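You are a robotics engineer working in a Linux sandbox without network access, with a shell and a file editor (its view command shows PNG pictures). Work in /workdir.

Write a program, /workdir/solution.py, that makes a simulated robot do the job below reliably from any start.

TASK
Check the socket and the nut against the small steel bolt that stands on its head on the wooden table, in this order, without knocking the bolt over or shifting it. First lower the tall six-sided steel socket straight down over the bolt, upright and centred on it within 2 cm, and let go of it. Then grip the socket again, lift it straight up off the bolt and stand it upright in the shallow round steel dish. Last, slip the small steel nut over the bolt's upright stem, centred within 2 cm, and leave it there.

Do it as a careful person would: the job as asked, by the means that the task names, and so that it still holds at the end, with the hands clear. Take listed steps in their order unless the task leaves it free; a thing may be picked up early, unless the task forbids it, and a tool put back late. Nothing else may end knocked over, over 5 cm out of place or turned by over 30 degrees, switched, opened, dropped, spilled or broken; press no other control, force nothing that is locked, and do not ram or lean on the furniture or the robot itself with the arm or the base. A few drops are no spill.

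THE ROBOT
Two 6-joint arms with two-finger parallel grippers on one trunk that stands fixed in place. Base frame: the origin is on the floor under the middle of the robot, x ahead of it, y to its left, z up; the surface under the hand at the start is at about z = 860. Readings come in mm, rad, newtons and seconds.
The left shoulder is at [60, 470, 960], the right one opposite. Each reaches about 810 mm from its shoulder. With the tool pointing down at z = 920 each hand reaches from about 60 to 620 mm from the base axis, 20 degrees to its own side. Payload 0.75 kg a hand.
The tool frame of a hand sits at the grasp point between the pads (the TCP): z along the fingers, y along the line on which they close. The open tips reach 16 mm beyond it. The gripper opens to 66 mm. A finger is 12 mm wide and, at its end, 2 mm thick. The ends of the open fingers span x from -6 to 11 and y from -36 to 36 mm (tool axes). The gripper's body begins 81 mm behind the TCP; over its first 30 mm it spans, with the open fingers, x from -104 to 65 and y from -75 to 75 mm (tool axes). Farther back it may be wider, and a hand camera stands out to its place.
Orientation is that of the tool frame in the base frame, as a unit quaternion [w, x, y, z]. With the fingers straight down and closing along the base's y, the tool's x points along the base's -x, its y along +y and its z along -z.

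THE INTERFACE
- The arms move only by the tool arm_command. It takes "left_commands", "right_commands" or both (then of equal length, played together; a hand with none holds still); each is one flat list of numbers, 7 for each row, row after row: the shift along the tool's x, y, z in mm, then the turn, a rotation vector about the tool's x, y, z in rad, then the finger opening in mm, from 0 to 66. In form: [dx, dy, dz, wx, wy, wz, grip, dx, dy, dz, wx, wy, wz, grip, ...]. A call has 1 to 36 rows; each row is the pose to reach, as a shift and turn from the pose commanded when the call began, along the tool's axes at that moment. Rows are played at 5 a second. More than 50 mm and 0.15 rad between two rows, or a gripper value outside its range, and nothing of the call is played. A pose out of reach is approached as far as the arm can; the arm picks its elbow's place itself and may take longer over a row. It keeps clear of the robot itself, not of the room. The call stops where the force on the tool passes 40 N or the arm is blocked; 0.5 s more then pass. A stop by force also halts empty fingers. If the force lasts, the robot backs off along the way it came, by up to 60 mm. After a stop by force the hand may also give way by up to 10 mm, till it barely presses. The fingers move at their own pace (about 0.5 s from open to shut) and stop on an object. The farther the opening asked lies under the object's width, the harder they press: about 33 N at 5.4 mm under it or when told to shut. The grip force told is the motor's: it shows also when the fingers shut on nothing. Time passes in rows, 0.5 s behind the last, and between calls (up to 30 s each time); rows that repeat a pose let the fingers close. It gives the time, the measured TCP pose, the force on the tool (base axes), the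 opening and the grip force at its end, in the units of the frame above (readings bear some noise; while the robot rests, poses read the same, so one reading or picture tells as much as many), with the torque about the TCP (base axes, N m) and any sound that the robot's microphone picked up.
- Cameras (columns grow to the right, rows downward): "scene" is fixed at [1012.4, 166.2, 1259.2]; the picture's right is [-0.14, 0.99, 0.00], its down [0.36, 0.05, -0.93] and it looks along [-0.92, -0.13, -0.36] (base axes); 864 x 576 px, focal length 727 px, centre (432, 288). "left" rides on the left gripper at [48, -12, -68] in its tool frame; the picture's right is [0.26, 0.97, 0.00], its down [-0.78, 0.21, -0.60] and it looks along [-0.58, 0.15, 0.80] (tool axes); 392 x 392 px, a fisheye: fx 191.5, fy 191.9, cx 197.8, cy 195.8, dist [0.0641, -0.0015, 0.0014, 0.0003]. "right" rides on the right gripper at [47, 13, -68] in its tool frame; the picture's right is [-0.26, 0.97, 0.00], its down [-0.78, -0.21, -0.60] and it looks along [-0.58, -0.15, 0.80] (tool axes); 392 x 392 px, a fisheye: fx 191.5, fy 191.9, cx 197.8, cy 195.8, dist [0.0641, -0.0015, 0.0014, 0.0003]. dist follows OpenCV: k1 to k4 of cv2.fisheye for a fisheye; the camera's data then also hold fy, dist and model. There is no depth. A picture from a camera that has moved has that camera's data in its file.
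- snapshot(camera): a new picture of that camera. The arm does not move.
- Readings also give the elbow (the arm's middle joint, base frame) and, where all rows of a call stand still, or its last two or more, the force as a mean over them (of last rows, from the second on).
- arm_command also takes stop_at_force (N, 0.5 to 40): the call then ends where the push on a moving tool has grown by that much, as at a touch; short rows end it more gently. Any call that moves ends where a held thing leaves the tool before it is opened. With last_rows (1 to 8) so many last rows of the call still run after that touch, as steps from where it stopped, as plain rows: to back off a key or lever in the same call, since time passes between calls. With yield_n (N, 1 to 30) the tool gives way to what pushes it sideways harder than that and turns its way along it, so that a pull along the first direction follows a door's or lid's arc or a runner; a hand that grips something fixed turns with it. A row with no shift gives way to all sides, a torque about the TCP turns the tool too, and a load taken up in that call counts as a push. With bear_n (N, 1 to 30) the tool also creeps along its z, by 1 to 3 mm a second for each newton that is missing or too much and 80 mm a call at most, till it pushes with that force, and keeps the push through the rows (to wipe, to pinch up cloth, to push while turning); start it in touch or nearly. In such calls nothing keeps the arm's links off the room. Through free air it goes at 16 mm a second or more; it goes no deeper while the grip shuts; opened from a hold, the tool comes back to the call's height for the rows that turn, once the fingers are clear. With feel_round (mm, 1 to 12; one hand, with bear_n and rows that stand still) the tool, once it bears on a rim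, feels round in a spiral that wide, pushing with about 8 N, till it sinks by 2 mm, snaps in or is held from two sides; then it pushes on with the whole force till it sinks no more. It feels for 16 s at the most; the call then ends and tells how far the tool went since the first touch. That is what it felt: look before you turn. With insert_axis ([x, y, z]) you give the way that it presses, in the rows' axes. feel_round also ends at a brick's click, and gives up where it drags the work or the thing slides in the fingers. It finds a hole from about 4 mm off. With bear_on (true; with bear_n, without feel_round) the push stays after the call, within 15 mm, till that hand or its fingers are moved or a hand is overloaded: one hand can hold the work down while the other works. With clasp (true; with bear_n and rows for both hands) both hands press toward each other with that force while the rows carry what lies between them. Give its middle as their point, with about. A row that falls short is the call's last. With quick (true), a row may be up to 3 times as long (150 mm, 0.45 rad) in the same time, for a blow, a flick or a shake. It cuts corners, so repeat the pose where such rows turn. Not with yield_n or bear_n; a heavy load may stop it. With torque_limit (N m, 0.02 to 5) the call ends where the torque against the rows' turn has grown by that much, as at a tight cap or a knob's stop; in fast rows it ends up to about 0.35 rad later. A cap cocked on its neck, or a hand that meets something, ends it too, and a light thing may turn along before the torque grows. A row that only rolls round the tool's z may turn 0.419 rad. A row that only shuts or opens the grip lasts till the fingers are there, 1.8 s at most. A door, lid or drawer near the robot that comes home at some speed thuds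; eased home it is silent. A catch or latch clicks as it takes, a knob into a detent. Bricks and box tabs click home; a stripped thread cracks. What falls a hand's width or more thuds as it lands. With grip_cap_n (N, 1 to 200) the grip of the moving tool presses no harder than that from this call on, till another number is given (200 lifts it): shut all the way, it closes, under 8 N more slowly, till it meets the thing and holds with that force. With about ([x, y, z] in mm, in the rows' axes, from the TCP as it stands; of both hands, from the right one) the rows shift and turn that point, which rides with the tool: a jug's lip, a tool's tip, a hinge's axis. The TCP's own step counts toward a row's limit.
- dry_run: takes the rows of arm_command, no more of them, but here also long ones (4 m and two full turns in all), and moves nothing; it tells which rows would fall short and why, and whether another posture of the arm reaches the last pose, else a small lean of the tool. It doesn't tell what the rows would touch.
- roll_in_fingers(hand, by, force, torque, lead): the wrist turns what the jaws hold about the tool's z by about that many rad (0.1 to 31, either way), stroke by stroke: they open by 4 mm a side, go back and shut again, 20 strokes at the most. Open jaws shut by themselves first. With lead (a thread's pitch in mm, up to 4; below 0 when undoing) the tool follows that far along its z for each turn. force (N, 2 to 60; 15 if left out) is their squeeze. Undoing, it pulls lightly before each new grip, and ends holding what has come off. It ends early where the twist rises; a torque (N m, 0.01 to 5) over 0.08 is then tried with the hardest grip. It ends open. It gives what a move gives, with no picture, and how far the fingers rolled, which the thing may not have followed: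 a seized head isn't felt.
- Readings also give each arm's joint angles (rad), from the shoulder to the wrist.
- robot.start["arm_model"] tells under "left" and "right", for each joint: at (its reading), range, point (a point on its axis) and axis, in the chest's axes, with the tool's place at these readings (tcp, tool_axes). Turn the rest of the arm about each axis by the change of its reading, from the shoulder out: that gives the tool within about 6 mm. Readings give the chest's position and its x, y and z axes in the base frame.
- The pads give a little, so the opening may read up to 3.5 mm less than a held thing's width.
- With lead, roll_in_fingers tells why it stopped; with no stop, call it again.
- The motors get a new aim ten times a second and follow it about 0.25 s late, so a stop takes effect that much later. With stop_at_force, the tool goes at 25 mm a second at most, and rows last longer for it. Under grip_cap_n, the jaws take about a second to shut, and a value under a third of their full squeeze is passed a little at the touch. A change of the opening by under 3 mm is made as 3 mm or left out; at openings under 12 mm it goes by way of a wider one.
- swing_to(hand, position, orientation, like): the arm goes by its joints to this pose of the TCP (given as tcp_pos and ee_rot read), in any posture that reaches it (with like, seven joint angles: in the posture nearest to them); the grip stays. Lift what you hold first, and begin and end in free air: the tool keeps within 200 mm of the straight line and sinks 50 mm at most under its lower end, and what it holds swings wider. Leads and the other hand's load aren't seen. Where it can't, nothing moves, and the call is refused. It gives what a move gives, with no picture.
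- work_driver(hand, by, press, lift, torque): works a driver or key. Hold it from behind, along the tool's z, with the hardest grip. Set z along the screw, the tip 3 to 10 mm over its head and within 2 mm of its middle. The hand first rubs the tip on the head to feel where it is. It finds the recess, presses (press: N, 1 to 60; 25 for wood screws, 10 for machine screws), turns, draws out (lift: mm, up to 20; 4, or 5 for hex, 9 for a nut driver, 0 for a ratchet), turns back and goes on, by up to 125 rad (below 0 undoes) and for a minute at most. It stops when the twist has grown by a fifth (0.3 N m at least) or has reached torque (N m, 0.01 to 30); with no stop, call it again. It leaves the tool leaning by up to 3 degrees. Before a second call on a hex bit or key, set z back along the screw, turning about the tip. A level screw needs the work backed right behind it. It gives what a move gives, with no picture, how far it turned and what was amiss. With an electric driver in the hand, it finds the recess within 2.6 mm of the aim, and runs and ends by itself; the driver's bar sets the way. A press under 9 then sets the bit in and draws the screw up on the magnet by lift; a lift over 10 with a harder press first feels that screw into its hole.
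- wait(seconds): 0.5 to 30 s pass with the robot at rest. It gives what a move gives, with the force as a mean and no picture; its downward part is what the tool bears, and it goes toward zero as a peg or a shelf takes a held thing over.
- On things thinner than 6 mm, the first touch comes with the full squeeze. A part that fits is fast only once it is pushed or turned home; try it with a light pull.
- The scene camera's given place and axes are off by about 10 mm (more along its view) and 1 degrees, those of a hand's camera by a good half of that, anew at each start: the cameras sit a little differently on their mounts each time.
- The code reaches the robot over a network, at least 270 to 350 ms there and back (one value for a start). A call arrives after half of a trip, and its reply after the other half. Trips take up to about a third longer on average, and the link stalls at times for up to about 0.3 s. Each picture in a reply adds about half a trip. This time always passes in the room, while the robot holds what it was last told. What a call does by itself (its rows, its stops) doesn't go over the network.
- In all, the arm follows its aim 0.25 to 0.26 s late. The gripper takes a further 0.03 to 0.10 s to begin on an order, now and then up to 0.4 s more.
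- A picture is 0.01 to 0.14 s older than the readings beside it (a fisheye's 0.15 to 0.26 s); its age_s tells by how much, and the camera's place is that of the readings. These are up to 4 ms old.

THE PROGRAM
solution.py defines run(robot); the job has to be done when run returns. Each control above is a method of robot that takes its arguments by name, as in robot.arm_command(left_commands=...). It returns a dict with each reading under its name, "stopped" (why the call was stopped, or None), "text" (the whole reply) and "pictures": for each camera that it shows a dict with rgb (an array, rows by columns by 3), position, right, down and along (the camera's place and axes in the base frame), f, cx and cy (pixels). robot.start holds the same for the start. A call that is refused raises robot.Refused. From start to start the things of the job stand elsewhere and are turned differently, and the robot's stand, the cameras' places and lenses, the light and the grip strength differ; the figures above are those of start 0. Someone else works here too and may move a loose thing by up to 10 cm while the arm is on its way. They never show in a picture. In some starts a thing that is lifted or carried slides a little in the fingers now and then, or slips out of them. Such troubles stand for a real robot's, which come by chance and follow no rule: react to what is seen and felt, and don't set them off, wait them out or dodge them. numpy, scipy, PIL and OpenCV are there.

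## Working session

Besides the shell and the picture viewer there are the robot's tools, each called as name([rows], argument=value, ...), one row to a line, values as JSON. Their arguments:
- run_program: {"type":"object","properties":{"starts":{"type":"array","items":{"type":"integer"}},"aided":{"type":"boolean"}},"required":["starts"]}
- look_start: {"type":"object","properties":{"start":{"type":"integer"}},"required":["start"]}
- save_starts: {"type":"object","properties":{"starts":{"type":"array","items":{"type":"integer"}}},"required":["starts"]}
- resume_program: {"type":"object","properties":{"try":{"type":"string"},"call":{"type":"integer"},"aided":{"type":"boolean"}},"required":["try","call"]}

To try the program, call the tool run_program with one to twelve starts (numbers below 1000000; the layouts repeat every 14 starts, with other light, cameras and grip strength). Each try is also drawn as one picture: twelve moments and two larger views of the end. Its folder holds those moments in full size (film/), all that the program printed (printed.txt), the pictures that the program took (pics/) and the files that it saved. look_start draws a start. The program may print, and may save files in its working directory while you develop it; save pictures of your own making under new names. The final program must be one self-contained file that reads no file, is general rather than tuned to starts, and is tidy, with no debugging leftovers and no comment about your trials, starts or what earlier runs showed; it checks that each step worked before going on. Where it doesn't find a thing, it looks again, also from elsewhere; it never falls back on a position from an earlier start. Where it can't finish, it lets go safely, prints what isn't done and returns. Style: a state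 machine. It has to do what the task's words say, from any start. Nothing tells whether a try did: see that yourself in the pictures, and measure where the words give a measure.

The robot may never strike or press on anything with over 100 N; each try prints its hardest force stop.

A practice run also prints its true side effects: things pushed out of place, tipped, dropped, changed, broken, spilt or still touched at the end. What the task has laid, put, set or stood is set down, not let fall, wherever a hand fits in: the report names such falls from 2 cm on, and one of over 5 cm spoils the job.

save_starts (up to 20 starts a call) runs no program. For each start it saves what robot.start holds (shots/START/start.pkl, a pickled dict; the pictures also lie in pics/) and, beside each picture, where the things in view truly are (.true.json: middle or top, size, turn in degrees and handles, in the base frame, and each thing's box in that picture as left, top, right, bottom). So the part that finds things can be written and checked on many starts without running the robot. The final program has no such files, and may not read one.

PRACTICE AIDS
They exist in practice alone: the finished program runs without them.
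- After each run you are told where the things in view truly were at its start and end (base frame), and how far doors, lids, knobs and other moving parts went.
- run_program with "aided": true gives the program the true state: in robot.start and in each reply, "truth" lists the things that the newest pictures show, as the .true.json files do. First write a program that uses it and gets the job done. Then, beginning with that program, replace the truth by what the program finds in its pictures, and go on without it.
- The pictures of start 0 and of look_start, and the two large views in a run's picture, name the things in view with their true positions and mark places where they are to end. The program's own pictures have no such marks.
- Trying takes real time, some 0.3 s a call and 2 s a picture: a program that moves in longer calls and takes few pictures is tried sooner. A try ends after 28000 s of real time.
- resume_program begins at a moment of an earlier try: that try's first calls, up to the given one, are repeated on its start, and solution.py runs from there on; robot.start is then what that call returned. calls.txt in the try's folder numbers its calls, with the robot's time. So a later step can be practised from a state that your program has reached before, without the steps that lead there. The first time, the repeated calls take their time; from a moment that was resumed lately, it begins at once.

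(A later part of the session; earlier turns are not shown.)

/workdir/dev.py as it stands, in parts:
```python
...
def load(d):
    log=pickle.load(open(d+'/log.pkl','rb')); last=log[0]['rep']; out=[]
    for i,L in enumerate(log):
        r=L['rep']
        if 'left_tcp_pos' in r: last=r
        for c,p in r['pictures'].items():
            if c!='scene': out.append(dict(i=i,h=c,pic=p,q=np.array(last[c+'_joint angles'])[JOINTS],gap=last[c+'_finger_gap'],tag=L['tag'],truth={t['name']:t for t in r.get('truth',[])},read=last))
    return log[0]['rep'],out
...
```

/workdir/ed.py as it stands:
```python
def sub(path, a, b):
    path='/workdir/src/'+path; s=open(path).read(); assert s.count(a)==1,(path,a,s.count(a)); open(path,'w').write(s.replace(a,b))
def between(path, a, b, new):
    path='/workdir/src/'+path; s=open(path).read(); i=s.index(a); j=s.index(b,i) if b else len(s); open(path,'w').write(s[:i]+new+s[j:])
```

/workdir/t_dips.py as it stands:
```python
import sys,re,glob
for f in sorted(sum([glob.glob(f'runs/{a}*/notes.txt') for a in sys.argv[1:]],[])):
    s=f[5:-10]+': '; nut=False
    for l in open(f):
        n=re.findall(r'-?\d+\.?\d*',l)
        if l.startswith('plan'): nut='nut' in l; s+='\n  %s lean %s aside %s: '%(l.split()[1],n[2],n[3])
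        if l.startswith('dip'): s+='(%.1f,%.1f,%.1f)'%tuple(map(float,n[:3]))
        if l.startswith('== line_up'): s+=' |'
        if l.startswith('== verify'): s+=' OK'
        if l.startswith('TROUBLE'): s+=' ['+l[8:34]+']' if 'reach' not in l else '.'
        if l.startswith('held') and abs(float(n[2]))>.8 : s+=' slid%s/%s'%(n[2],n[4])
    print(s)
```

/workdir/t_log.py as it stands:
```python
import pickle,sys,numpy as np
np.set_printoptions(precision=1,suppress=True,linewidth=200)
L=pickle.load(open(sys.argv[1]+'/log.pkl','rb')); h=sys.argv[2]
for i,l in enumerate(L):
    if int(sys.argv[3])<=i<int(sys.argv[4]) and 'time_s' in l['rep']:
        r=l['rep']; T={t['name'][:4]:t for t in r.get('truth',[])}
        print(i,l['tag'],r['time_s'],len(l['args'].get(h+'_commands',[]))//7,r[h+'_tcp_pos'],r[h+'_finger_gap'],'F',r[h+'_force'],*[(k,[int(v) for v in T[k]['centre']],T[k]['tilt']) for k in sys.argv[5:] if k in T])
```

```bash
cd /workdir
sed -n '/Done\|== verify/,$p' runs/025_start13/notes.txt | cut -c1-190 | head -50; python t_log.py runs/025_start13 left 105 128 deep bolt | cut -c1-200
```

```text
== verify 78 right [('deep', [408, -41, 892], 0), ('bolt', [408, -41, 876], 0), ('part', [440, 180, 873], 0), ('nut', [365, -116, 865], 0)]
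look [ 355.25  -75.19 1019.18] True
confirm socket 1 [409.03 -34.86 860.  ] [-0.59  0.18  0.  ] 0.83 0.83
== find 79 right [('deep', [408, -41, 892], 0), ('bolt', [408, -41, 876], 0), ('part', [440, 180, 873], 0), ('nut', [365, -116, 865], 0)]
plan socket [inf  0.  0.] -0.89 right
plan socket [15.41  5.08  0.75] -0.23 left
move over [410.24 -32.24 958.93] [341.28  57.96 973.  ] []
look [ 285.54   -1.91 1015.22] True
move over [339.98  59.1  972.66] [375.91  37.99 973.  ] []
look [ 321.8   -23.79 1013.58] True
spot dish [436.81 182.5  860.  ] [-1.69 -4.    0.  ] [0.69 0.4  0.35] [ 0. 30. 50.]
move over [376.32  36.76 970.45] [383.27 -27.02 992.  ] []
look [ 325.4   -73.86 1046.31] True
move over [384.05 -26.74 993.04] [422.26 -58.31 992.  ] []
look [ 364.27 -104.83 1046.3 ] True
spot socket [408.99 -34.74 860.  ] [-0.04  0.12  0.  ] [0.96 0.31 0.36] [  0.  97. 114.]
== take 87 right [('deep', [408, -41, 892], 0), ('bolt', [408, -41, 876], 0), ('part', [440, 180, 873], 0), ('nut', [365, -116, 865], 0)]
plan socket [inf  0.  0.] -0.89 right
plan socket [1.43 5.09 0.5 ] -0.22 left
plan socket [inf  0.  0.] -0.89 right
plan socket [1.43 5.09 0.5 ] -0.22 left
move over [423.29 -58.02 993.16] [ 200. -330. 1130.] [(0, 200)]
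climb [-0.36 -1.52  2.54]
== find 89 left [('deep', [408, -41, 892], 0), ('bolt', [408, -41, 876], 0), ('part', [440, 180, 873], 0), ('nut', [365, -116, 865], 0)]
plan socket [inf  0.  0.] -0.89 right
plan socket [1.43 5.09 0.5 ] -0.22 left
move over [ 197.2   332.55 1130.81] [444.03 208.44 973.  ] [(-1, 174)]
climb [ 0.59 -0.25 -3.19]
look [ 398.45  231.82 1029.76] True
move over [444.02 209.97 971.96] [413.69 168.69 973.  ] []
look [ 369.43  191.38 1030.92] True
spot dish [438.79 187.   860.  ] [1.98 4.5  0.  ] [0.9  0.27 0.27] [  0. 155. 108.]
move over [415.1  170.02 973.02] [405.81  11.65 992.  ] []
look [ 361.31   56.29 1035.95] True
move over [404.93  11.95 990.95] [366.72 -15.36 992.  ] []
look [ 323.73   26.41 1037.19] True
spot socket [409.33 -35.19 860.  ] [ 0.34 -0.44  0.  ] [0.99 0.33 0.22] [  0. 142. 149.]
== take 98 left [('deep', [408, -41, 892], 0), ('bolt', [408, -41, 876], 0), ('part', [440, 180, 873], 0), ('nut', [365, -116, 865], 0)]
plan socket [inf  0.  0.] -0.89 right
plan socket [1.43 5.09 0.5 ] -0.23 left
plan socket [1.43 5.09 0.5 ] -0.23 left
move over [367.25 -17.82 991.99] [408.78 -33.79 972.79] []
look [ 374.12   22.45 1010.01] True
confirm socket 1 [409.26 -35.17 860.  ] [-0.07  0.02  0.  ] 0.96 0.96
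look [375.1   23.01 961.59] True
confirm socket 2 [409.34 -35.16 860.  ] [0.08 0.01 0.  ] 0.95 0.93
lower [0.02 0.56 5.19] 6.0
lower [0.42 0.06 3.42] 3.63
lower [ 0.52 -0.47  3.06] 2.4
lower [ 0.26 -0.32 -1.45] 3.64
105 take 218.9 3 [411.5, -35.6, 912.0] 50.0 F [-8.5, 11.4, 0.8] ('deep', [408, -41, 892], 0) ('bolt', [408, -41, 876], 0)
107 take 222.5 6 [410.8, -35.9, 911.3] 26.7 F [-4.0, 6.1, 3.5] ('deep', [408, -42, 892], 0) ('bolt', [408, -41, 876], 0)
109 take 225.1 3 [410.8, -35.9, 911.4] 26.7 F [13.2, -18.6, -1.4] ('deep', [408, -42, 892], 0) ('bolt', [408, -41, 876], 0)
110 take 228.5 12 [410.1, -36.5, 944.4] 0.0 F [-10.8, 14.6, -4.0] ('deep', [384, 0, 874], 90) ('bolt', [394, -28, 867], 92)
111 recover 230.1 2 [410.8, -37.0, 945.1] 49.6 F [-4.4, 5.7, -2.1] ('deep', [384, 0, 874], 90) ('bolt', [394, -28, 867], 92)
112 recover 231.6 3 [411.5, -36.7, 948.6] 49.6 F [1.1, -1.9, -8.4] ('deep', [384, 0, 874], 90) ('bolt', [394, -28, 867], 92)
113 recover 233.7 5 [410.4, -37.1, 964.6] 49.6 F [-6.2, 6.4, -7.0] ('deep', [384, 0, 874], 90) ('bolt', [394, -28, 867], 92)
114 find 238.2 16 [445.4, 209.0, 973.3] 49.6 F [-3.4, 3.3, -5.8] ('deep', [384, 0, 874], 90) ('bolt', [394, -28, 867], 92)
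116 find 241.5 6 [415.6, 167.6, 976.7] 49.6 F [-2.6, 3.2, -3.5] ('deep', [384, 0, 874], 90) ('bolt', [394, -28, 867], 92)
118 find 246.2 12 [404.9, 6.8, 997.1] 49.6 F [4.5, -6.6, 2.0] ('deep', [384, 0, 874], 90) ('bolt', [394, -28, 867], 92)
120 find 249.4 6 [367.5, -18.0, 996.7] 49.6 F [-11.3, 17.1, -6.7] ('deep', [384, 0, 874], 90) ('bolt', [394, -28, 867], 92)
122 find 257.9 7 [399.5, 27.4, 954.7] 49.6 F [3.1, -4.3, -2.1] ('deep', [384, 0, 874], 90) ('bolt', [394, -28, 867], 92)
124 find 261.4 6 [359.7, -1.8, 956.8] 49.6 F [0.3, -0.5, -3.6] ('deep', [384, 0, 874], 90) ('bolt', [394, -28, 867], 92)
126 finish 269.3 2 [359.6, -1.5, 958.8] 49.6 F [2.5, -3.3, -1.3] ('deep', [384, 0, 874], 90) ('bolt', [394, -28, 867], 92)
127 finish 271.5 7 [359.8, -2.1, 1031.8] 49.6 F [3.4, -6.8, 0.9] ('deep', [384, 0, 874], 90) ('bolt', [394, -28, 867], 92)
```

```bash
cd /workdir && python t_dips.py 025 | cut -c1-900
```

```text
Traceback (most recent call last):
  File "/workdir/t_dips.py", line 6, in <module>
    if l.startswith('plan'): nut='nut' in l; s+='\n  %s lean %s aside %s: '%(l.split()[1],n[2],n[3])
                                                                                               ~^^^
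IndexError: list index out of range
```

```bash
cd /workdir && cat > t_outs.py <<'EOF'
import pickle,glob,sys,numpy as np
for f in sorted(sum([glob.glob(f'runs/{a}*/log.pkl') for a in sys.argv[1:]],[])):
    try: L=pickle.load(open(f,'rb'))
    except Exception as e: continue
    prev=None; T={}
    for i,l in enumerate(L):
        r=l['rep']
        if 'time_s' not in r: continue
        N={t['name'][:4]:([int(v) for v in t['centre']],t['tilt']) for t in r.get('truth',[]) if t['name'] in('deep plug socket','nut','bolt')}
        for h in('left','right'):
            c=l['args'].get(h+'_commands') if l['name']=='arm_command' else None
            if c and prev and 10<prev[h+'_finger_gap']<33 and c[6]<5 and r[h+'_finger_gap']<10:
                k='nut' if prev[h+'_finger_gap']<22 else 'deep'
                print(f[5:-8],i,l['tag'],h,k,'t %.0f'%r['time_s'],'rows',len(c)//7,(r['stopped'] or '')[:18],'moved',np.round(np.subtract(r[h+'_tcp_pos'],prev[h+'_tcp_pos'])),T.get(k),'->',N.get(k),'bolt',N.get('bolt'))
        prev=r; T.update(N)
EOF
python t_outs.py 01 02; sed -i "s/if l.startswith('plan'): nut=.*/if l.startswith('plan') and 'inf' not in l: P=(l.split()[1],n[2],n[3],n[0],l.split()[-1])\n        if l.startswith('at grasp'): s+='\\\\n  %s lean %s aside %s cost %s %s: '%P/" t_dips.py; python t_dips.py 025 | cut -c1-700 | grep -v 'fingers shut'
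```

```text
013_start0 45 s1 left deep t 88 rows 6 stopped in row 6 ( moved [ 1. -1. 12.] ([302, 216, 905], 1) -> ([304, 218, 892], 0) bolt ([346, -11, 876], 0)
015_start5 44 bring left deep t 85 rows 24 stopped in row 12  moved [ 75. -95.   1.] ([338, 193, 939], 1) -> ([483, 95, 874], 90) bolt ([437, 11, 876], 0)
023_start2 172 bring left deep t 350 rows 10 stopped in row 7 ( moved [ 36. -38.   4.] ([293, 33, 903], 1) -> ([278, -42, 874], 90) bolt ([358, 15, 876], 0)
025_start13 110 take left deep t 228 rows 12 stopped in row 12  moved [-1. -1. 33.] ([408, -42, 892], 0) -> ([384, 0, 874], 90) bolt ([394, -28, 867], 92)
025_start12: 
  socket lean 0.75 aside 0.47 cost 0.78 left:  |(-1.4,0.0,-4.5) OK
  socket lean 0.75 aside -0.01 cost 1.75 left:  | OK [the nut is not seen where ]
  nut lean 0.5 aside -2.27 cost 1.27 right:  |(0.1,-0.5,0.4)(-0.1,-0.3,-2.4)(0.0,-0.1,-4.5) OK
025_start13: 
  socket lean 0.25 aside -0.17 cost 0.25 right:  |(0.8,0.5,-1.8)(1.2,0.5,-2.2)(0.6,0.9,-5.1) OK
  socket lean 0.5 aside -0.23 cost 1.43 left:  [the left arm stopped in ro]
025_start2: 
  socket lean 0.2 aside -0.18 cost 0.2 left:  slid-2.1/-19.24 |(-0.6,-0.7,-4.0) OK
  socket lean 0.55 aside 0.0 cost 1.72 left:  slid-1.52/0.94 | OK
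  nut lean 0.3 aside -1.72 cost 0.81 right:  slid-1.44/-52.45 [the nut has slid in the fi]
  nut lean 0.3 aside -0.26 cost 0.44 right:  |(-0.4,-0.3,-0.1)(0.2,0.5,0.0)(-0.0,0.0,0.4)(-0.1,0.1,-0.0)(-0.2,0.1,-0.0)(0.8,-0.3,-0.1) |(0.8,-0.3,-0.4)(-0.0,-0.1,-0.4)(0.1,-0.3,-0.5)(0.2,0.2,-0.5)(0.2,-0.1,-0.7)(0.5,-0.3,-0.7)(0.8,-0.4,-0.4)(-0.3,-0.2,-0.8)(-0.2,-0.2,-0.8)(-0.1,-0.3,-0.8) |(1.1,-0.4,-0.7)(1.2,-0.4,-0.7)(1.7,-0.5,-0.7)(0.2,-0.9,-0.7)(0.3,-1.1,-0.9)(0.4,-1.1,-0.9)(0.7,0.3,-0.8)(0.8,0.2,-0.8)(0.9,0.2,-0.8)(-0.5,0.1,-1.0)(-0.3,0.1,-0.9)(0.2,-0.1,-1.0)(-0.7,0.5,-1.0)(0.2,0.5,-0.9)(0.3,0.6,-0.9)(0.7,0.0,-0.0) [the nut does not go over t] [the nut is not seen where ]
  nut lean 0.3 aside -0.01 cost 0.32 left:  |(0.4,0.1,-0.4)(-0.4,0.9,-0.3)(-0.4,-0.0,-2.2)(-0.6,0.2,-3.1)(-0.7,0.3,-3.6) OK [the nut is not seen where ] [the nut is not seen where ] OK
025_start3: 
  socket lean 0.4 aside 0.43 cost 0.43 left:  slid-2.43/5.06 |(-0.2,0.1,0.6)(-0.3,0.2,0.4)(1.3,-0.2,0.7)(1.0,-0.6,0.1) slid-3.53/-47.45 |(0.2,1.3,0.4)(-1.6,-0.7,-0.8)(-1.7,-0.8,-1.3)(-2.1,-0.8,-4.1) OK [the dish is not seen where] [the dish is not seen where]
  socket lean 0.95 aside -1.06 cost 1.91 left:  [the dish is not seen where]
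  socket lean 0.85 aside 0.27 cost 0.86 left:  | slid-3.33/-0.87 OK
  nut lean 0.3 aside -0.5 cost 0.34 right:  slid-1.97/-15.38 [the nut has slid in the fi]
  nut lean 0.3 aside -0.0 cost 0.31 right:  |(-0.1,0.6,-2.3)(-0.0,0.6,-2.6)(0.4,0.7,-5.0) OK
025_start5: 
  socket lean 0.4 aside -0.37 cost 0.42 left:  slid-9.83/25.55 | slid-1.99/15.09 [the socket has slid in the]
  socket lean 0.4 aside 0.02 cost 0.4 left:  |(-1.1,-0.2,-4.6) OK
  socket lean 0.45 aside 0.01 cost 1.59 left:  | OK
  nut lean 0.85 aside 0.59 cost 1.17 left:  slid1.2/25.28 [the nut has slid in the fi]
  nut lean 0.75 aside 0.01 cost 0.77 left:  |(-0.4,0.6,-0.8)(-0.0,0.7,-0.7)(0.5,0.7,-0.6)(0.3,-0.5,-0.7)(0.5,-0.4,-0.7)(0.6,-0.4,-0.7)(0.3,-0.2,-0.8)(0.4,-0.1,-0.8)(0.7,0.1,-0.8)(-0.5,0.5,-0.8)(-0.3,0.5,-0.8)(-0.1,0.6,-0.8)(-0.6,-0.9,-0.7)(-0.2,-1.0,-0.8)(-0.1,-0.8,-0.7)(0.1,0.7,-0.7)(0.1,0.8,-0.7)(0.6,0.6,-0.7) |(-1.0,-0.1,-0.8)(-0.7,-0.0,-0.8)(0.1,0.2,-0.8)(0.6,-0.2,-0.9)(0.8,-0.2,-0.8)(1.8,-0.0,-0.8)(0.3,0.3,-0.8)(0.6,0.5,-0.9)(1.2,0.8,-0.6)(0.3,0.4,-0.9)(0.7,0.6,-0.8)(0.8,0.7,-0.8)(0.4,0.1,-0.7)(0.6,0.3,-0.7)(0.7,0.2,-0.7)(-1.0,0.5,-0.8)(-0.7,0.6,-0.8)(-0.2,0.6,-0.7) | slid-2./-10.85 [the nut has slid in the fi]
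  nut lean 0.4 aside 0.24 cost 0.43 left:  slid-3.23/-5.32 [the nut has slid in the fi]
  nut lean 0.4 aside -0.01 cost 0.42 left:  |(0.5,0.5,-0.2)(0.5,1.0,0.2)(-1.4,-0.6,0.2)(0.7,-0.1,2.7)(0.3,-0.2,0.9)(0.5,-0.5,-0.0)(-0.1,0.2,1.3)(-0.2,0.4,-0.1)(0.3,-0.4,-0.0) [the nut does not go over t]
  nut lean 0.4 aside 0.04 cost 0.42 left:  slid-2.95/6.83 [the nut has slid in the fi]
  nut lean 0.4 aside 0.01 cost 0.42 left:  |(0.6,0.1,-0.9)(0.8,0.2,-1.8)(0.9,0.4,-2.3)(0.6,0.5,-6.5) OK
025_start6: 
  socket lean 0.8 aside -0.29 cost 0.81 left:  slid-2.08/-21.93 | slid-1.55/-36.72(0.2,0.7,-2.8)(0.3,1.4,-6.1) OK
  socket lean 0.8 aside -0.01 cost 2.07 left:  | OK [the socket is not seen whe]
025_start7: 
  socket lean 0.45 aside -0.36 cost 0.47 left:  slid-5.42/-70.87 |(-0.3,-0.9,-3.7) OK
  socket lean 0.65 aside 0.01 cost 1.91 left:  slid-2.16/-27.09 | OK
  nut lean 0.5 aside -0.41 cost 0.53 left:  slid-2.57/28.82 [the nut has slid in the fi]
  nut lean 0.45 aside -0.03 cost 0.45 left:  slid-1.75/32.65 [the nut has slid in the fi]
  nut lean 0.45 aside -0.05 cost 0.45 left:  |(1.8,-0.6,0.0)(0.2,-0.3,-0.4)(1.0,0.0,-0.3)(-0.2,0.2,-0.6)(-0.1,0.2,-0.6)(0.1,0.3,-0.6)(0.3,-0.1,-0.5)(0.9,0.2,1.4)(1.5,0.1,1.2)(1.6,0.0,0.3) |(-0.2,0.2,-0.9)(-0.0,0.1,-1.0)(0.2,0.1,-0.9)(1.5,-1.0,0.1)(-0.7,0.1,-1.1)(-0.6,0.1,-1.1)(0.2,-0.0,-1.2)(0.2,0.0,-1.0)(0.3,0.1,-1.0)(1.1,0.0,-0.9)(-0.2,0.2,-0.9)(0.2,0.1,-0.9)(1.1,-0.1,-1.1)(0.2,1.4,-0.7)(0.4,1.3,-1.0)(0.7,1.2,-1.1) |(0.0,-0.2,-0.8)(0.1,-0.2,-0.9)(0.6,-0.3,-1.0)(1.2,1.0,-0.1)(-0.9,0.7,-0.6)(1.0,-0.7,-0.2)(-0.3,0.7,-0.6)(0.2,0.5,-0.5)(0.4,0.6,-0.2) [the nut does not go over t]
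  nut lean 0.45 aside -0.01 cost 0.45 left:  |(0.4,0.6,-0.1)(-0.2,0.1,-0.1)(-0.2,-0.2,-0.2)(0.4,1.2,-0.2)(-0.0,-0.3,-0.3)(0.5,0.4,-0.5) |(-0.1,0.1,-0.6)(-0.4,0.1,-0.7)(-0.5,0.1,-0.6)(1.4,-0.3,-0.4)(0.2,0.2,-0.9)(0.3,0.2,-0.9)(1.0,0.1,-0.8)(0.2,-0.3,-0.9)(0.3,-0.4,-0.9)(1.1,-0.5,-0.6)(-0.1,0.6,-0.9)(0.2,0.6,-0.8)(0.8,0.4,-0.8) |(-0.7,-0.6,-0.6)(0.5,0.4,-0.7)(0.5,0.3,-0.7)(0.6,0.4,-0.7)(0.2,-0.1,-0.6)(0.7,-0.1,-0.6)(0.1,-0.3,-0.6)(0.2,-0.3,-0.7)(0.5,-0.3,-0.7)(-0.5,0.0,-0.7)(-0.5,-0.0,-0.8)(-0.3,-0.0,-0.8) [the nut does not go over t]
  nut lean 0.45 aside -0.02 cost 0.45 left:  slid-1.97/47.87 [the nut has slid in the fi]
  nut lean 0.45 aside -0.01 cost 0.45 left:  |(0.4,-0.5,0.6)(1.0,0.1,0.2)(1.1,-0.2,0.1)(1.4,0.1,0.1)(0.5,-0.0,2.0)(0.8,-0.1,0.1)(0.7,-0.3,0.8)(0.8,-0.4,0.1) |(0.2,0.4,0.2)(0.2,-0.6,-0.1)(0.9,0.3,-0.1)(-0.1,0.6,0.0)(0.6,-0.9,-0.1)(1.1,-0.4,-0.1) |(0.5,-0.3,-0.1)(0.5,-0.1,-0.3)(-0.6,1.3,0.5)(-0.9,0.2,-4.0) OK
025_start8: 
  socket lean 0.35 aside 0.04 cost 0.36 right:  |(-0.3,0.2,-2.8)(-0.6,0.1,-5.1) OK
  socket lean 0.85 aside -0.43 cost 1.9 left:  | OK
  nut lean 0.35 aside 0.5 cost 0.4 right:  |(-0.2,0.1,-0.6)(-0.1,0.0,-0.6)(0.0,-0.3,-0.5)(0.5,0.1,-1.8)(0.4,0.1,-2.1)(0.1,-0.2,-5.7) OK
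```

```bash
cd /workdir
python - <<'EOF'
import pickle,numpy as np
np.set_printoptions(precision=1,suppress=True,linewidth=200)
for d,a,b in(('025_start13',107,111),('023_start2',169,174),('015_start5',42,46),('013_start0',43,47)):
    L=pickle.load(open(f'runs/{d}/log.pkl','rb')); print(d)
    for i in range(a,b):
        l=L[i]
        if l['name']=='arm_command':
            c=np.array(l['args']['left_commands']).reshape(-1,7); r=l['rep']
            print(i,r['time_s'],'n',len(c),'dist',np.linalg.norm(c[:,:3],axis=1),'grip',c[-1,6],r['left_finger_gap'],r['left_grasp_force'],[ (t['centre'],t['tilt'],t['yaw'] if 'yaw' in t else t.get('turn')) for t in r['truth'] if 'socket' in t['name']], [k for k in r['text'].split('\n') if 'sound' in k or 'hear' in k])
EOF
```

```text
025_start13
107 222.5 n 6 dist [0. 0. 0. 0. 0. 0.] grip 0.0 26.7 23.3 [([408.0, -42.0, 892.0], 0, -129.0)] []
109 225.1 n 3 dist [21.2 21.2 21.2] grip 0.0 26.7 23.2 [([408.0, -42.0, 892.0], 0, -129.0)] []
110 228.5 n 12 dist [ 2.5  3.9  9.6 16.7 24.3 31.6 37.7 41.9 40.8 40.8 40.8 32.9] grip 0.0 0.0 18.2 [([384.0, 0.0, 874.0], 90, -163.0)] []
023_start2
170 345.2 n 7 dist [ 9.  16.4 25.4 29.7 29.7 29.7 28.4] grip 0.0 27.3 19.8 [([292.0, 34.0, 894.0], 2, 17.0)] []
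171 347.4 n 7 dist [16.1 26.6 37.2 42.  42.  42.  31.7] grip 0.0 27.0 19.6 [([293.0, 33.0, 903.0], 1, 16.0)] []
172 350.0 n 10 dist [12.  16.7 25.8 36.9 47.5 55.3 58.3 58.3 58.3 57.1] grip 0.0 0.0 15.8 [([278.0, -42.0, 874.0], 90, -154.0)] []
173 351.6 n 2 dist [0. 0.] grip 50.0 49.6 0.1 [([278.0, -42.0, 874.0], 90, -154.0)] []
015_start5
43 81.2 n 7 dist [10.  21.6 33.3 38.6 38.6 38.6 31.3] grip 0.0 26.8 29.9 [([338.0, 193.0, 939.0], 1, -63.0)] []
44 85.0 n 24 dist [  5.9   8.6  14.1  21.9  31.5  42.7  55.1  68.5  82.5  97.  111.5 126.  140.  153.4 165.8 177.  186.8 194.9 201.  204.8 206.1 206.1 206.1 205. ] grip 0.0 0.0 22.3 [([483.0, 95.0, 874.0], 90, 26.0)] []
45 86.6 n 2 dist [0. 0.] grip 50.0 49.6 0.1 [([483.0, 95.0, 874.0], 90, 26.0)] []
013_start0
43 84.1 n 3 dist [6. 6. 6.] grip 0.0 27.1 32.4 [([301.0, 215.0, 900.0], 1, -7.0)] []
44 85.6 n 3 dist [5.5 5.5 5.5] grip 0.0 27.1 32.7 [([302.0, 216.0, 905.0], 1, -7.0)] []
45 87.8 n 6 dist [ 5.2 12.1 11.8 11.8 11.8  7.3] grip 0.0 0.0 25.3 [([304.0, 218.0, 892.0], 0, -7.0)] []Traceback (most recent call last):
  File "<stdin>", line 6, in <module>
IndexError: list index out of range
```

View /workdir/runs/025_start13/film.png

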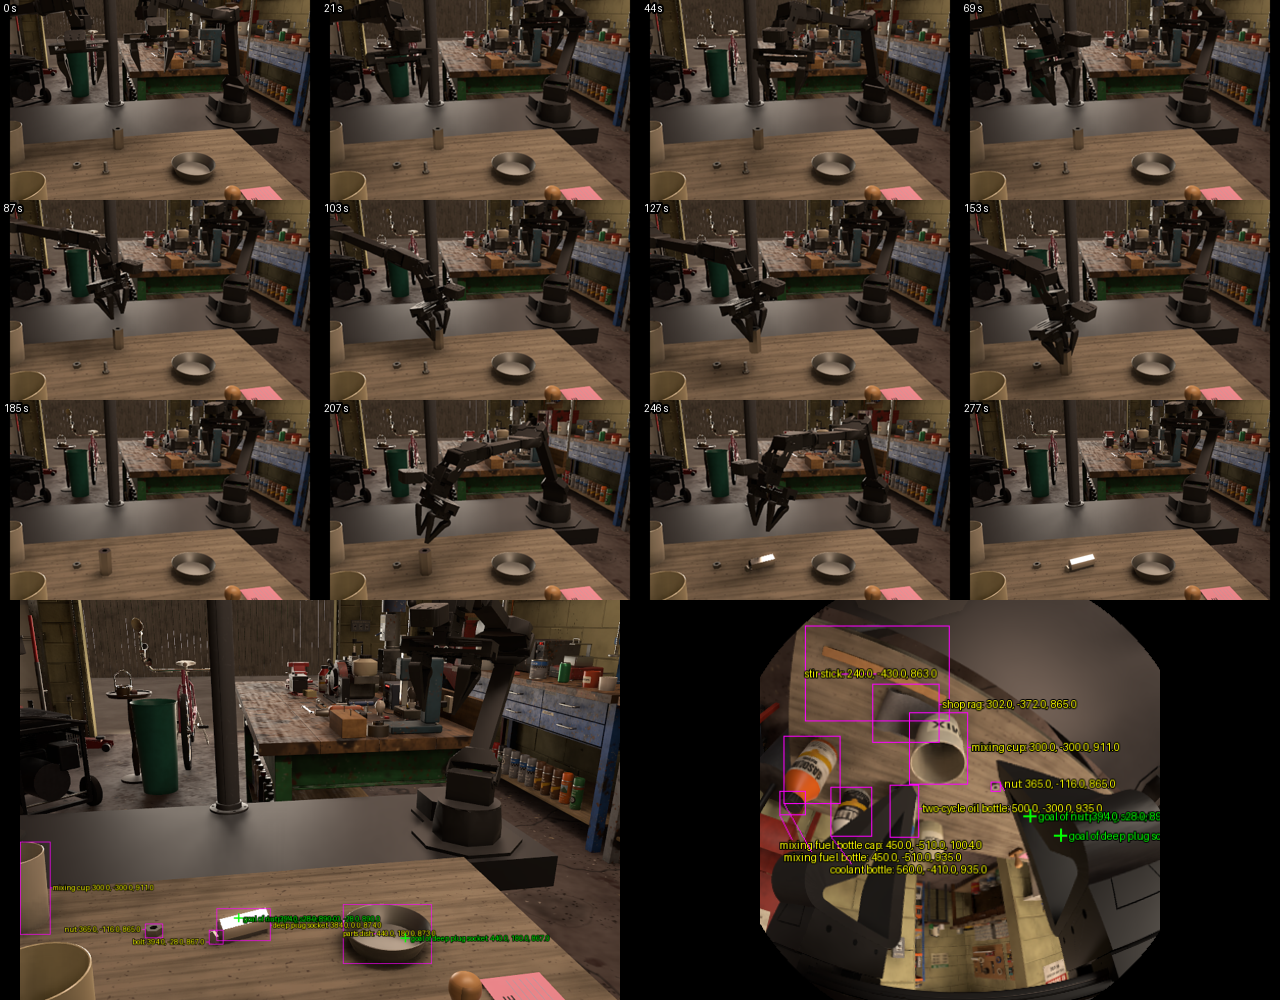

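```bash
cd /workdir && cat > exp20.py <<'EOF'
import numpy as np
from scipy.spatial.transform import Rotation
GRIP=21.5
def run(robot):
    h='left'
    def show(r,tag): print(tag,r['time_s'],r[h+'_tcp_pos'],r[h+'_finger_gap'],r[h+'_grasp_force'],(r['stopped'] or '')[:50],[([int(v) for v in t['centre']],t['tilt']) for t in r['truth'] if t['name'] in('deep plug socket','bolt')])
    r=robot.arm_command(left_commands=[v for g in (41,35,30,25,GRIP,GRIP) for v in (0,0,0,0,0,0,g)]); show(r,'grip')
    w,x,y,z=r[h+'_ee_rot']; up=Rotation.from_quat([x,y,z,w]).as_matrix()[2]
    def move(d,n): return robot.arm_command(left_commands=[float(v) for k in range(1,n+1) for v in (*(up*d*k/n),0,0,0,GRIP)])
    r=robot.arm_command(left_commands=[float(v) for k in range(3) for v in (*(up*21),0,0,0,GRIP)]); show(r,'pre')
    r=move(41,8); show(r,'up')
    for k in range(2): r=robot.wait(seconds=1.0); show(r,'wait')
EOF
cp exp20.py solution.py
```

```text
(no output)
```

resume_program(try="025_start13", call=106, aided=true)

```text
start 13: the program ran to its end; ended at 230 s after 5 calls; force stops 0; side effects: plug socket is still touched; picture: runs/026_start13/film.png
truly, at the start (base frame, mm): deep plug socket middle [278.0, -3.0, 892.0], turned -126.0 degrees; bolt middle [408.0, -41.0, 876.0], turned -66.0 degrees; parts dish middle [440.0, 180.0, 873.0], turned 52.0 degrees; nut middle [365.0, -116.0, 865.0], turned 109.0 degrees; mixing cup middle [300.0, -300.0, 911.0], turned -90.0 degrees; two-cycle oil bottle cap middle [500.0, -300.0, 1004.0], turned -90.0 degrees; two-cycle oil bottle middle [500.0, -300.0, 935.0], turned -90.0 degrees; shop rag middle [302.0, -372.0, 865.0], its own corners [[342.0, -358.0, 861.0], [337.0, -355.0, 862.0], [327.0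, -353.0, 861.0], [333.0, -323.0, 865.0]], 33% lying open; coolant overflow tank middle [610.0, -180.0, 920.0], turned -90.0 degrees; stir stick middle [240.0, -430.0, 863.0], turned -90.0 degrees; rubber stamp middle [620.0, 200.0, 899.0], turned 180.0 degrees; coolant bottle cap middle [560.0, -410.0, 1004.0], turned -90.0 degrees
truly, at the end (base frame, mm): deep plug socket middle [407.0, -39.0, 896.0], turned -128.0 degrees; parts dish middle [440.0, 180.0, 873.0], turned 52.0 degrees; nut middle [365.0, -116.0, 865.0], turned 109.0 degrees; coolant overflow tank middle [610.0, -180.0, 920.0], turned -90.0 degrees; mixing cup middle [300.0, -300.0, 911.0], turned -90.0 degrees; two-cycle oil bottle middle [500.0, -300.0, 935.0], turned -90.0 degrees; two-cycle oil bottle cap middle [500.0, -300.0, 1004.0], turned -90.0 degrees; stir stick middle [240.0, -430.0, 863.0], turned -90.0 degrees; shop rag middle [302.0, -372.0, 865.0], its own corners [[342.0, -358.0, 861.0], [337.0, -355.0, 862.0], [327.0, -353.0, 861.0], [333.0, -323.0, 865.0]], 33% lying open; rubber stamp middle [620.0, 200.0, 899.0], turned 180.0 degrees; mixing fuel bottle cap middle [450.0, -510.0, 1004.0], turned -90.0 degrees; mixing fuel bottle middle [450.0, -510.0, 935.0], turned -90.0 degrees; coolant bottle cap middle [560.0, -410.0, 1004.0], turned -90.0 degrees; service card middle [600.0, 300.0, 861.0], turned 180.0 degrees; coolant bottle middle [560.0, -410.0, 935.0], turned -90.0 degrees
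grip 221.7 [410.5, -35.7, 911.5] 26.9 24.0  [([407, -41, 892], 0), ([408, -41, 876], 0)]
pre 223.1 [409.4, -33.9, 916.8] 26.9 24.0  [([407, -38, 898], 1), ([408, -41, 876], 0)]
up 226.1 [409.3, -34.8, 946.2] 26.7 20.8  [([406, -38, 894], 1), ([408, -41, 876], 0)]
wait 227.9 [409.5, -35.0, 947.3] 26.7 21.2  [([406, -39, 896], 1), ([408, -41, 876], 0)]
wait 229.8 [409.5, -35.2, 948.5] 26.7 21.1  [([407, -39, 896], 1), ([408, -41, 876], 0)]
```

```bash
cd /workdir
python - <<'EOF'
import pickle
L=pickle.load(open('runs/023_start2/log.pkl','rb'))
c=list(L[172]['args']['left_commands']); c[6::7]=[20.5]*(len(c)//7)
open('solution.py','w').write('''
def run(robot):
    h='left'
    def show(r,tag): print(tag,r['time_s'],r[h+'_tcp_pos'],r[h+'_finger_gap'],r[h+'_grasp_force'],(r['stopped'] or '')[:70],[([int(v) for v in t['centre']],t['tilt']) for t in r['truth'] if t['name'] in('deep plug socket','bolt')])
    show(robot.arm_command(left_commands=%r),'go'); show(robot.wait(seconds=1.0),'wait')
'''%c)
EOF
```

```text
(no output)
```

resume_program(try="023_start2", call=171, aided=true)

```text
start 2: the program ran to its end; ended at 352 s after 2 calls; force stops 0; side effects: plug socket tipped; picture: runs/027_start2/film.png
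truly, at the start (base frame, mm): deep plug socket middle [240.0, 59.0, 892.0], turned -17.0 degrees; bolt middle [358.0, 15.0, 876.0], turned -158.0 degrees; parts dish middle [454.0, -20.0, 873.0], turned 99.0 degrees; nut middle [341.0, -211.0, 865.0], turned -177.0 degrees; two-cycle oil bottle cap middle [500.0, -300.0, 1004.0], turned -90.0 degrees; mixing cup middle [300.0, -300.0, 911.0], turned -90.0 degrees; two-cycle oil bottle middle [500.0, -300.0, 935.0], turned -90.0 degrees; shop rag middle [302.0, -372.0, 865.0], its own corners [[342.0, -358.0, 861.0], [337.0, -355.0, 862.0], [327.0, -353.0, 861.0], [333.0, -323.0, 865.0]], 33% lying open; coolant bottle cap middle [560.0, -410.0, 1004.0], turned -90.0 degrees; coolant overflow tank middle [610.0, -180.0, 920.0], turned -90.0 degrees; mixing fuel bottle cap middle [450.0, -510.0, 1004.0], turned -90.0 degrees; coolant bottle middle [560.0, -410.0, 935.0], turned -90.0 degrees; stir stick middle [240.0, -430.0, 863.0], turned -90.0 degrees; mixing fuel bottle middle [450.0, -510.0, 935.0], turned -90.0 degrees; rubber stamp middle [620.0, 200.0, 899.0], turned 180.0 degrees; service card middle [600.0, 300.0, 861.0], turned 180.0 degrees
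truly, at the end (base frame, mm): deep plug socket middle [329.0, -27.0, 874.0], turned 19.0 degrees; bolt middle [358.0, 15.0, 876.0], turned -158.0 degrees; parts dish middle [454.0, -20.0, 873.0], turned 99.0 degrees; nut middle [341.0, -211.0, 865.0], turned -177.0 degrees; mixing cup middle [300.0, -300.0, 911.0], turned -90.0 degrees; shop rag middle [302.0, -372.0, 865.0], its own corners [[342.0, -358.0, 861.0], [337.0, -355.0, 862.0], [327.0, -353.0, 861.0], [333.0, -323.0, 865.0]], 33% lying open; stir stick middle [240.0, -430.0, 863.0], turned -90.0 degrees; coolant overflow tank middle [610.0, -180.0, 920.0], turned -90.0 degrees; two-cycle oil bottle cap middle [500.0, -300.0, 1004.0], turned -90.0 degrees; two-cycle oil bottle middle [500.0, -300.0, 935.0], turned -90.0 degrees; mixing fuel bottle cap middle [450.0, -510.0, 1004.0], turned -90.0 degrees; rubber stamp middle [620.0, 200.0, 899.0], turned 180.0 degrees; mixing fuel bottle middle [450.0, -510.0, 935.0], turned -90.0 degrees; coolant bottle cap middle [560.0, -410.0, 1004.0], turned -90.0 degrees; service card middle [600.0, 300.0, 861.0], turned 180.0 degrees; coolant bottle middle [560.0, -410.0, 935.0], turned -90.0 degrees
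go 349.9 [331.1, -22.0, 956.7] 20.3 0.0 stopped in row 7 (left hand): the held thing left the tool; the comman [([329, -27, 874], 90), ([358, 15, 876], 0)]
wait 351.8 [331.0, -22.0, 956.6] 20.3 0.1  [([329, -27, 874], 90), ([358, 15, 876], 0)]
```

```bash
cd /workdir && python t_log.py runs/023_start2 left 160 173 deep bolt | cut -c1-170; python t_log.py runs/015_start5 left 38 45 deep | cut -c1-170;  python t_log.py runs/013_start0 left 36 46 deep | cut -c1-170; cat t_slip.py | head -30
```

```text
161 take 329.3 3 [275.8, 35.7, 919.9] 50.2 F [-0.2, 0.9, 5.0] ('deep', [279, 47, 892], 0) ('bolt', [358, 15, 876], 0)
162 take 330.7 3 [274.7, 35.4, 915.1] 50.2 F [1.8, -0.1, 4.7] ('deep', [279, 47, 892], 0) ('bolt', [358, 15, 876], 0)
163 take 332.2 3 [274.4, 36.2, 911.4] 50.2 F [-3.2, 8.1, 0.5] ('deep', [279, 47, 892], 0) ('bolt', [358, 15, 876], 0)
165 take 336.3 6 [275.0, 37.1, 910.9] 27.0 F [-3.0, 4.9, 2.9] ('deep', [280, 48, 892], 0) ('bolt', [358, 15, 876], 0)
167 take 339.1 3 [274.9, 37.5, 917.5] 27.0 F [4.2, -6.2, -7.1] ('deep', [280, 48, 898], 1) ('bolt', [358, 15, 876], 0)
168 take 340.9 5 [274.5, 37.2, 923.5] 27.0 F [-2.5, 3.4, -5.0] ('deep', [279, 48, 905], 0) ('bolt', [358, 15, 876], 0)
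170 bring 345.2 7 [294.2, 16.4, 926.5] 27.3 F [4.1, -8.2, 1.9] ('deep', [292, 34, 894], 2) ('bolt', [358, 15, 876], 0)
171 bring 347.4 7 [295.2, 15.4, 952.4] 27.0 F [2.1, -3.9, -3.2] ('deep', [293, 33, 903], 1) ('bolt', [358, 15, 876], 0)
172 bring 350.0 10 [331.2, -22.2, 956.9] 0.0 F [2.9, -6.6, 1.5] ('deep', [278, -42, 874], 90) ('bolt', [358, 15, 876], 0)
38 take 73.7 6 [339.0, 193.4, 909.5] 26.8 F [-7.3, 4.3, 0.1] ('deep', [339, 191, 892], 0)
40 take 76.1 3 [338.5, 194.0, 918.2] 26.8 F [6.3, -7.1, -7.1] ('deep', [339, 191, 901], 1)
41 take 77.9 5 [338.9, 194.9, 924.7] 26.8 F [8.9, -4.8, -1.6] ('deep', [339, 192, 907], 0)
43 bring 81.2 7 [339.0, 195.6, 956.6] 26.8 F [4.7, -2.9, -2.8] ('deep', [338, 193, 939], 1)
44 bring 85.0 24 [414.0, 100.6, 957.6] 0.0 F [3.3, -2.7, 2.0] ('deep', [483, 95, 874], 90)
36 s1 73.5 3 [301.3, 217.3, 926.8] 50.2 F [-3.5, 5.7, 0.7] ('deep', [301, 215, 892], 0)
37 s1 75.0 3 [301.0, 217.5, 922.7] 50.2 F [-7.7, 7.1, -1.9] ('deep', [301, 215, 892], 0)
38 s1 76.5 3 [301.3, 217.2, 922.0] 50.2 F [-4.7, 5.1, 2.7] ('deep', [301, 215, 892], 0)
40 s1 80.2 6 [301.6, 217.1, 921.3] 27.1 F [-2.7, 4.4, 2.2] ('deep', [302, 215, 892], 0)
42 s1 82.6 3 [301.3, 218.3, 924.0] 27.1 F [5.3, -4.9, -7.0] ('deep', [301, 216, 895], 0)
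43 s1 84.1 3 [300.2, 217.4, 929.0] 27.1 F [4.7, -3.8, -7.6] ('deep', [301, 215, 900], 1)
44 s1 85.6 3 [301.0, 218.4, 934.6] 27.1 F [4.2, -4.9, -8.3] ('deep', [302, 216, 905], 1)
45 s1 87.8 6 [301.7, 217.8, 946.2] 0.0 F [0.9, -1.9, -0.4] ('deep', [304, 218, 892], 0)
"""changes of the held thing's true place in the tool's axes"""
import pickle,glob,sys,numpy as np
from scipy.spatial.transform import Rotation
np.set_printoptions(precision=1,suppress=True,linewidth=200)
for d in sorted(sum([glob.glob('runs/%s_*'%a) for a in sys.argv[1:]],[])):
    L=pickle.load(open(d+'/log.pkl','rb')); prev={}
    for i,l in enumerate(L):
        r=l['rep']
        if 'time_s' not in r: continue
        for h in('left','right'):
            w,x,y,z=r[h+'_ee_rot']; R=Rotation.from_quat([x,y,z,w]).as_matrix(); p=np.array(r[h+'_tcp_pos']); cur=None
            for t in r.get('truth',[]):
                if t['name'] in('deep plug socket','nut') and r[h+'_grasp_force']>8 and (np.linalg.norm(p-t['centre'])<60 or (h in prev and prev[h][0]==t['name'])):
                    cur=(t['name'],(t['centre']-p)@R,np.array(t['centre']),t['tilt'],i,prev[h][5] if h in prev else r['time_s'])
                    if h in prev and prev[h][0]==cur[0] and np.linalg.norm(cur[1]-prev[h][1])>2.2: print(d[5:],i,l['tag'],cur[0][:4],'rel world',R@(cur[1]-prev[h][1]),'from',prev[h][2],'to',cur[2],'tilt',cur[3],'gap',r[h+'_finger_gap'],'rows',len(l['args'].get(h+'_commands',[]))//7)
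            if cur: prev[h]=cur
            else: prev.pop(h,None)
```

```bash
cd /workdir && cat > exp21.py <<'EOF'
import numpy as np
from scipy.spatial.transform import Rotation
GRIP=20.5
def run(robot):
    h='left'
    def show(r,tag): print(tag,r['time_s'],r[h+'_tcp_pos'][2],r[h+'_finger_gap'],r[h+'_grasp_force'],(r['stopped'] or '')[:50],[([int(v) for v in t['centre']],t['tilt']) for t in r['truth'] if t['name'] in('deep plug socket',)])
    r=robot.arm_command(left_commands=[v for g in (41,35,30,25,GRIP,GRIP) for v in (0,0,0,0,0,0,g)]); show(r,'grip')
    w,x,y,z=r[h+'_ee_rot']; up=Rotation.from_quat([x,y,z,w]).as_matrix()[2]
    def move(d,n): return robot.arm_command(left_commands=[float(v) for k in range(1,n+1) for v in (*(up*d*k/n),0,0,0,GRIP)])
    r=robot.arm_command(left_commands=[float(v) for k in range(3) for v in (*(up*21),0,0,0,GRIP)]); show(r,'pre')
    for k in range(12): show(move(4,1),'up')
    show(robot.wait(seconds=2.0),'wait')
EOF
cp exp21.py solution.py
```

```text
(no output)
```

resume_program(try="025_start13", call=106, aided=true)

```text
start 13: the program ran to its end; ended at 239 s after 15 calls; force stops 0; side effects: plug socket is still touched; picture: runs/028_start13/film.png
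truly, at the start (base frame, mm): deep plug socket middle [278.0, -3.0, 892.0], turned -126.0 degrees; bolt middle [408.0, -41.0, 876.0], turned -66.0 degrees; parts dish middle [440.0, 180.0, 873.0], turned 52.0 degrees; nut middle [365.0, -116.0, 865.0], turned 109.0 degrees; mixing cup middle [300.0, -300.0, 911.0], turned -90.0 degrees; two-cycle oil bottle cap middle [500.0, -300.0, 1004.0], turned -90.0 degrees; two-cycle oil bottle middle [500.0, -300.0, 935.0], turned -90.0 degrees; shop rag middle [302.0, -372.0, 865.0], its own corners [[342.0, -358.0, 861.0], [337.0, -355.0, 862.0], [327.0, -353.0, 861.0], [333.0, -323.0, 865.0]], 33% lying open; coolant overflow tank middle [610.0, -180.0, 920.0], turned -90.0 degrees; stir stick middle [240.0, -430.0, 863.0], turned -90.0 degrees; rubber stamp middle [620.0, 200.0, 899.0], turned 180.0 degrees; coolant bottle cap middle [560.0, -410.0, 1004.0], turned -90.0 degrees
truly, at the end (base frame, mm): deep plug socket middle [407.0, -41.0, 938.0], turned -129.0 degrees; bolt middle [408.0, -41.0, 876.0], turned -67.0 degrees; parts dish middle [440.0, 180.0, 873.0], turned 52.0 degrees; nut middle [365.0, -116.0, 865.0], turned 109.0 degrees; coolant overflow tank middle [610.0, -180.0, 920.0], turned -90.0 degrees; mixing cup middle [300.0, -300.0, 911.0], turned -90.0 degrees; two-cycle oil bottle middle [500.0, -300.0, 935.0], turned -90.0 degrees; two-cycle oil bottle cap middle [500.0, -300.0, 1004.0], turned -90.0 degrees; stir stick middle [240.0, -430.0, 863.0], turned -90.0 degrees; shop rag middle [302.0, -372.0, 865.0], its own corners [[342.0, -358.0, 861.0], [337.0, -355.0, 862.0], [327.0, -353.0, 861.0], [333.0, -323.0, 865.0]], 33% lying open; rubber stamp middle [620.0, 200.0, 899.0], turned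 180.0 degrees; mixing fuel bottle cap middle [450.0, -510.0, 1004.0], turned -90.0 degrees; mixing fuel bottle middle [450.0, -510.0, 935.0], turned -90.0 degrees; coolant bottle cap middle [560.0, -410.0, 1004.0], turned -90.0 degrees; service card middle [600.0, 300.0, 861.0], turned 180.0 degrees; coolant bottle middle [560.0, -410.0, 935.0], turned -90.0 degrees
grip 222.2 911.1 26.9 23.5  [([407, -41, 892], 0)]
pre 223.6 917.0 26.9 23.6  [([407, -38, 898], 1)]
up 224.7 920.7 26.9 23.7  [([406, -39, 901], 1)]
up 225.7 922.9 26.9 23.8  [([406, -40, 904], 1)]
up 226.8 925.0 26.9 23.8  [([406, -39, 906], 2)]
up 227.8 927.2 26.9 23.5  [([406, -39, 908], 2)]
up 228.8 928.0 26.9 23.4  [([405, -39, 909], 2)]
up 229.8 930.8 26.9 23.9  [([405, -39, 911], 2)]
up 230.9 934.3 26.9 23.9  [([405, -39, 915], 2)]
up 231.9 938.2 26.9 24.2  [([406, -39, 919], 2)]
up 233.0 943.2 26.9 23.6  [([406, -40, 924], 2)]
up 234.0 945.9 26.9 23.9  [([406, -40, 927], 2)]
up 235.0 949.0 26.9 23.9  [([406, -40, 930], 2)]
up 236.1 955.8 26.9 23.2  [([407, -40, 936], 2)]
wait 238.9 957.7 26.9 23.7  [([407, -41, 938], 2)]
```

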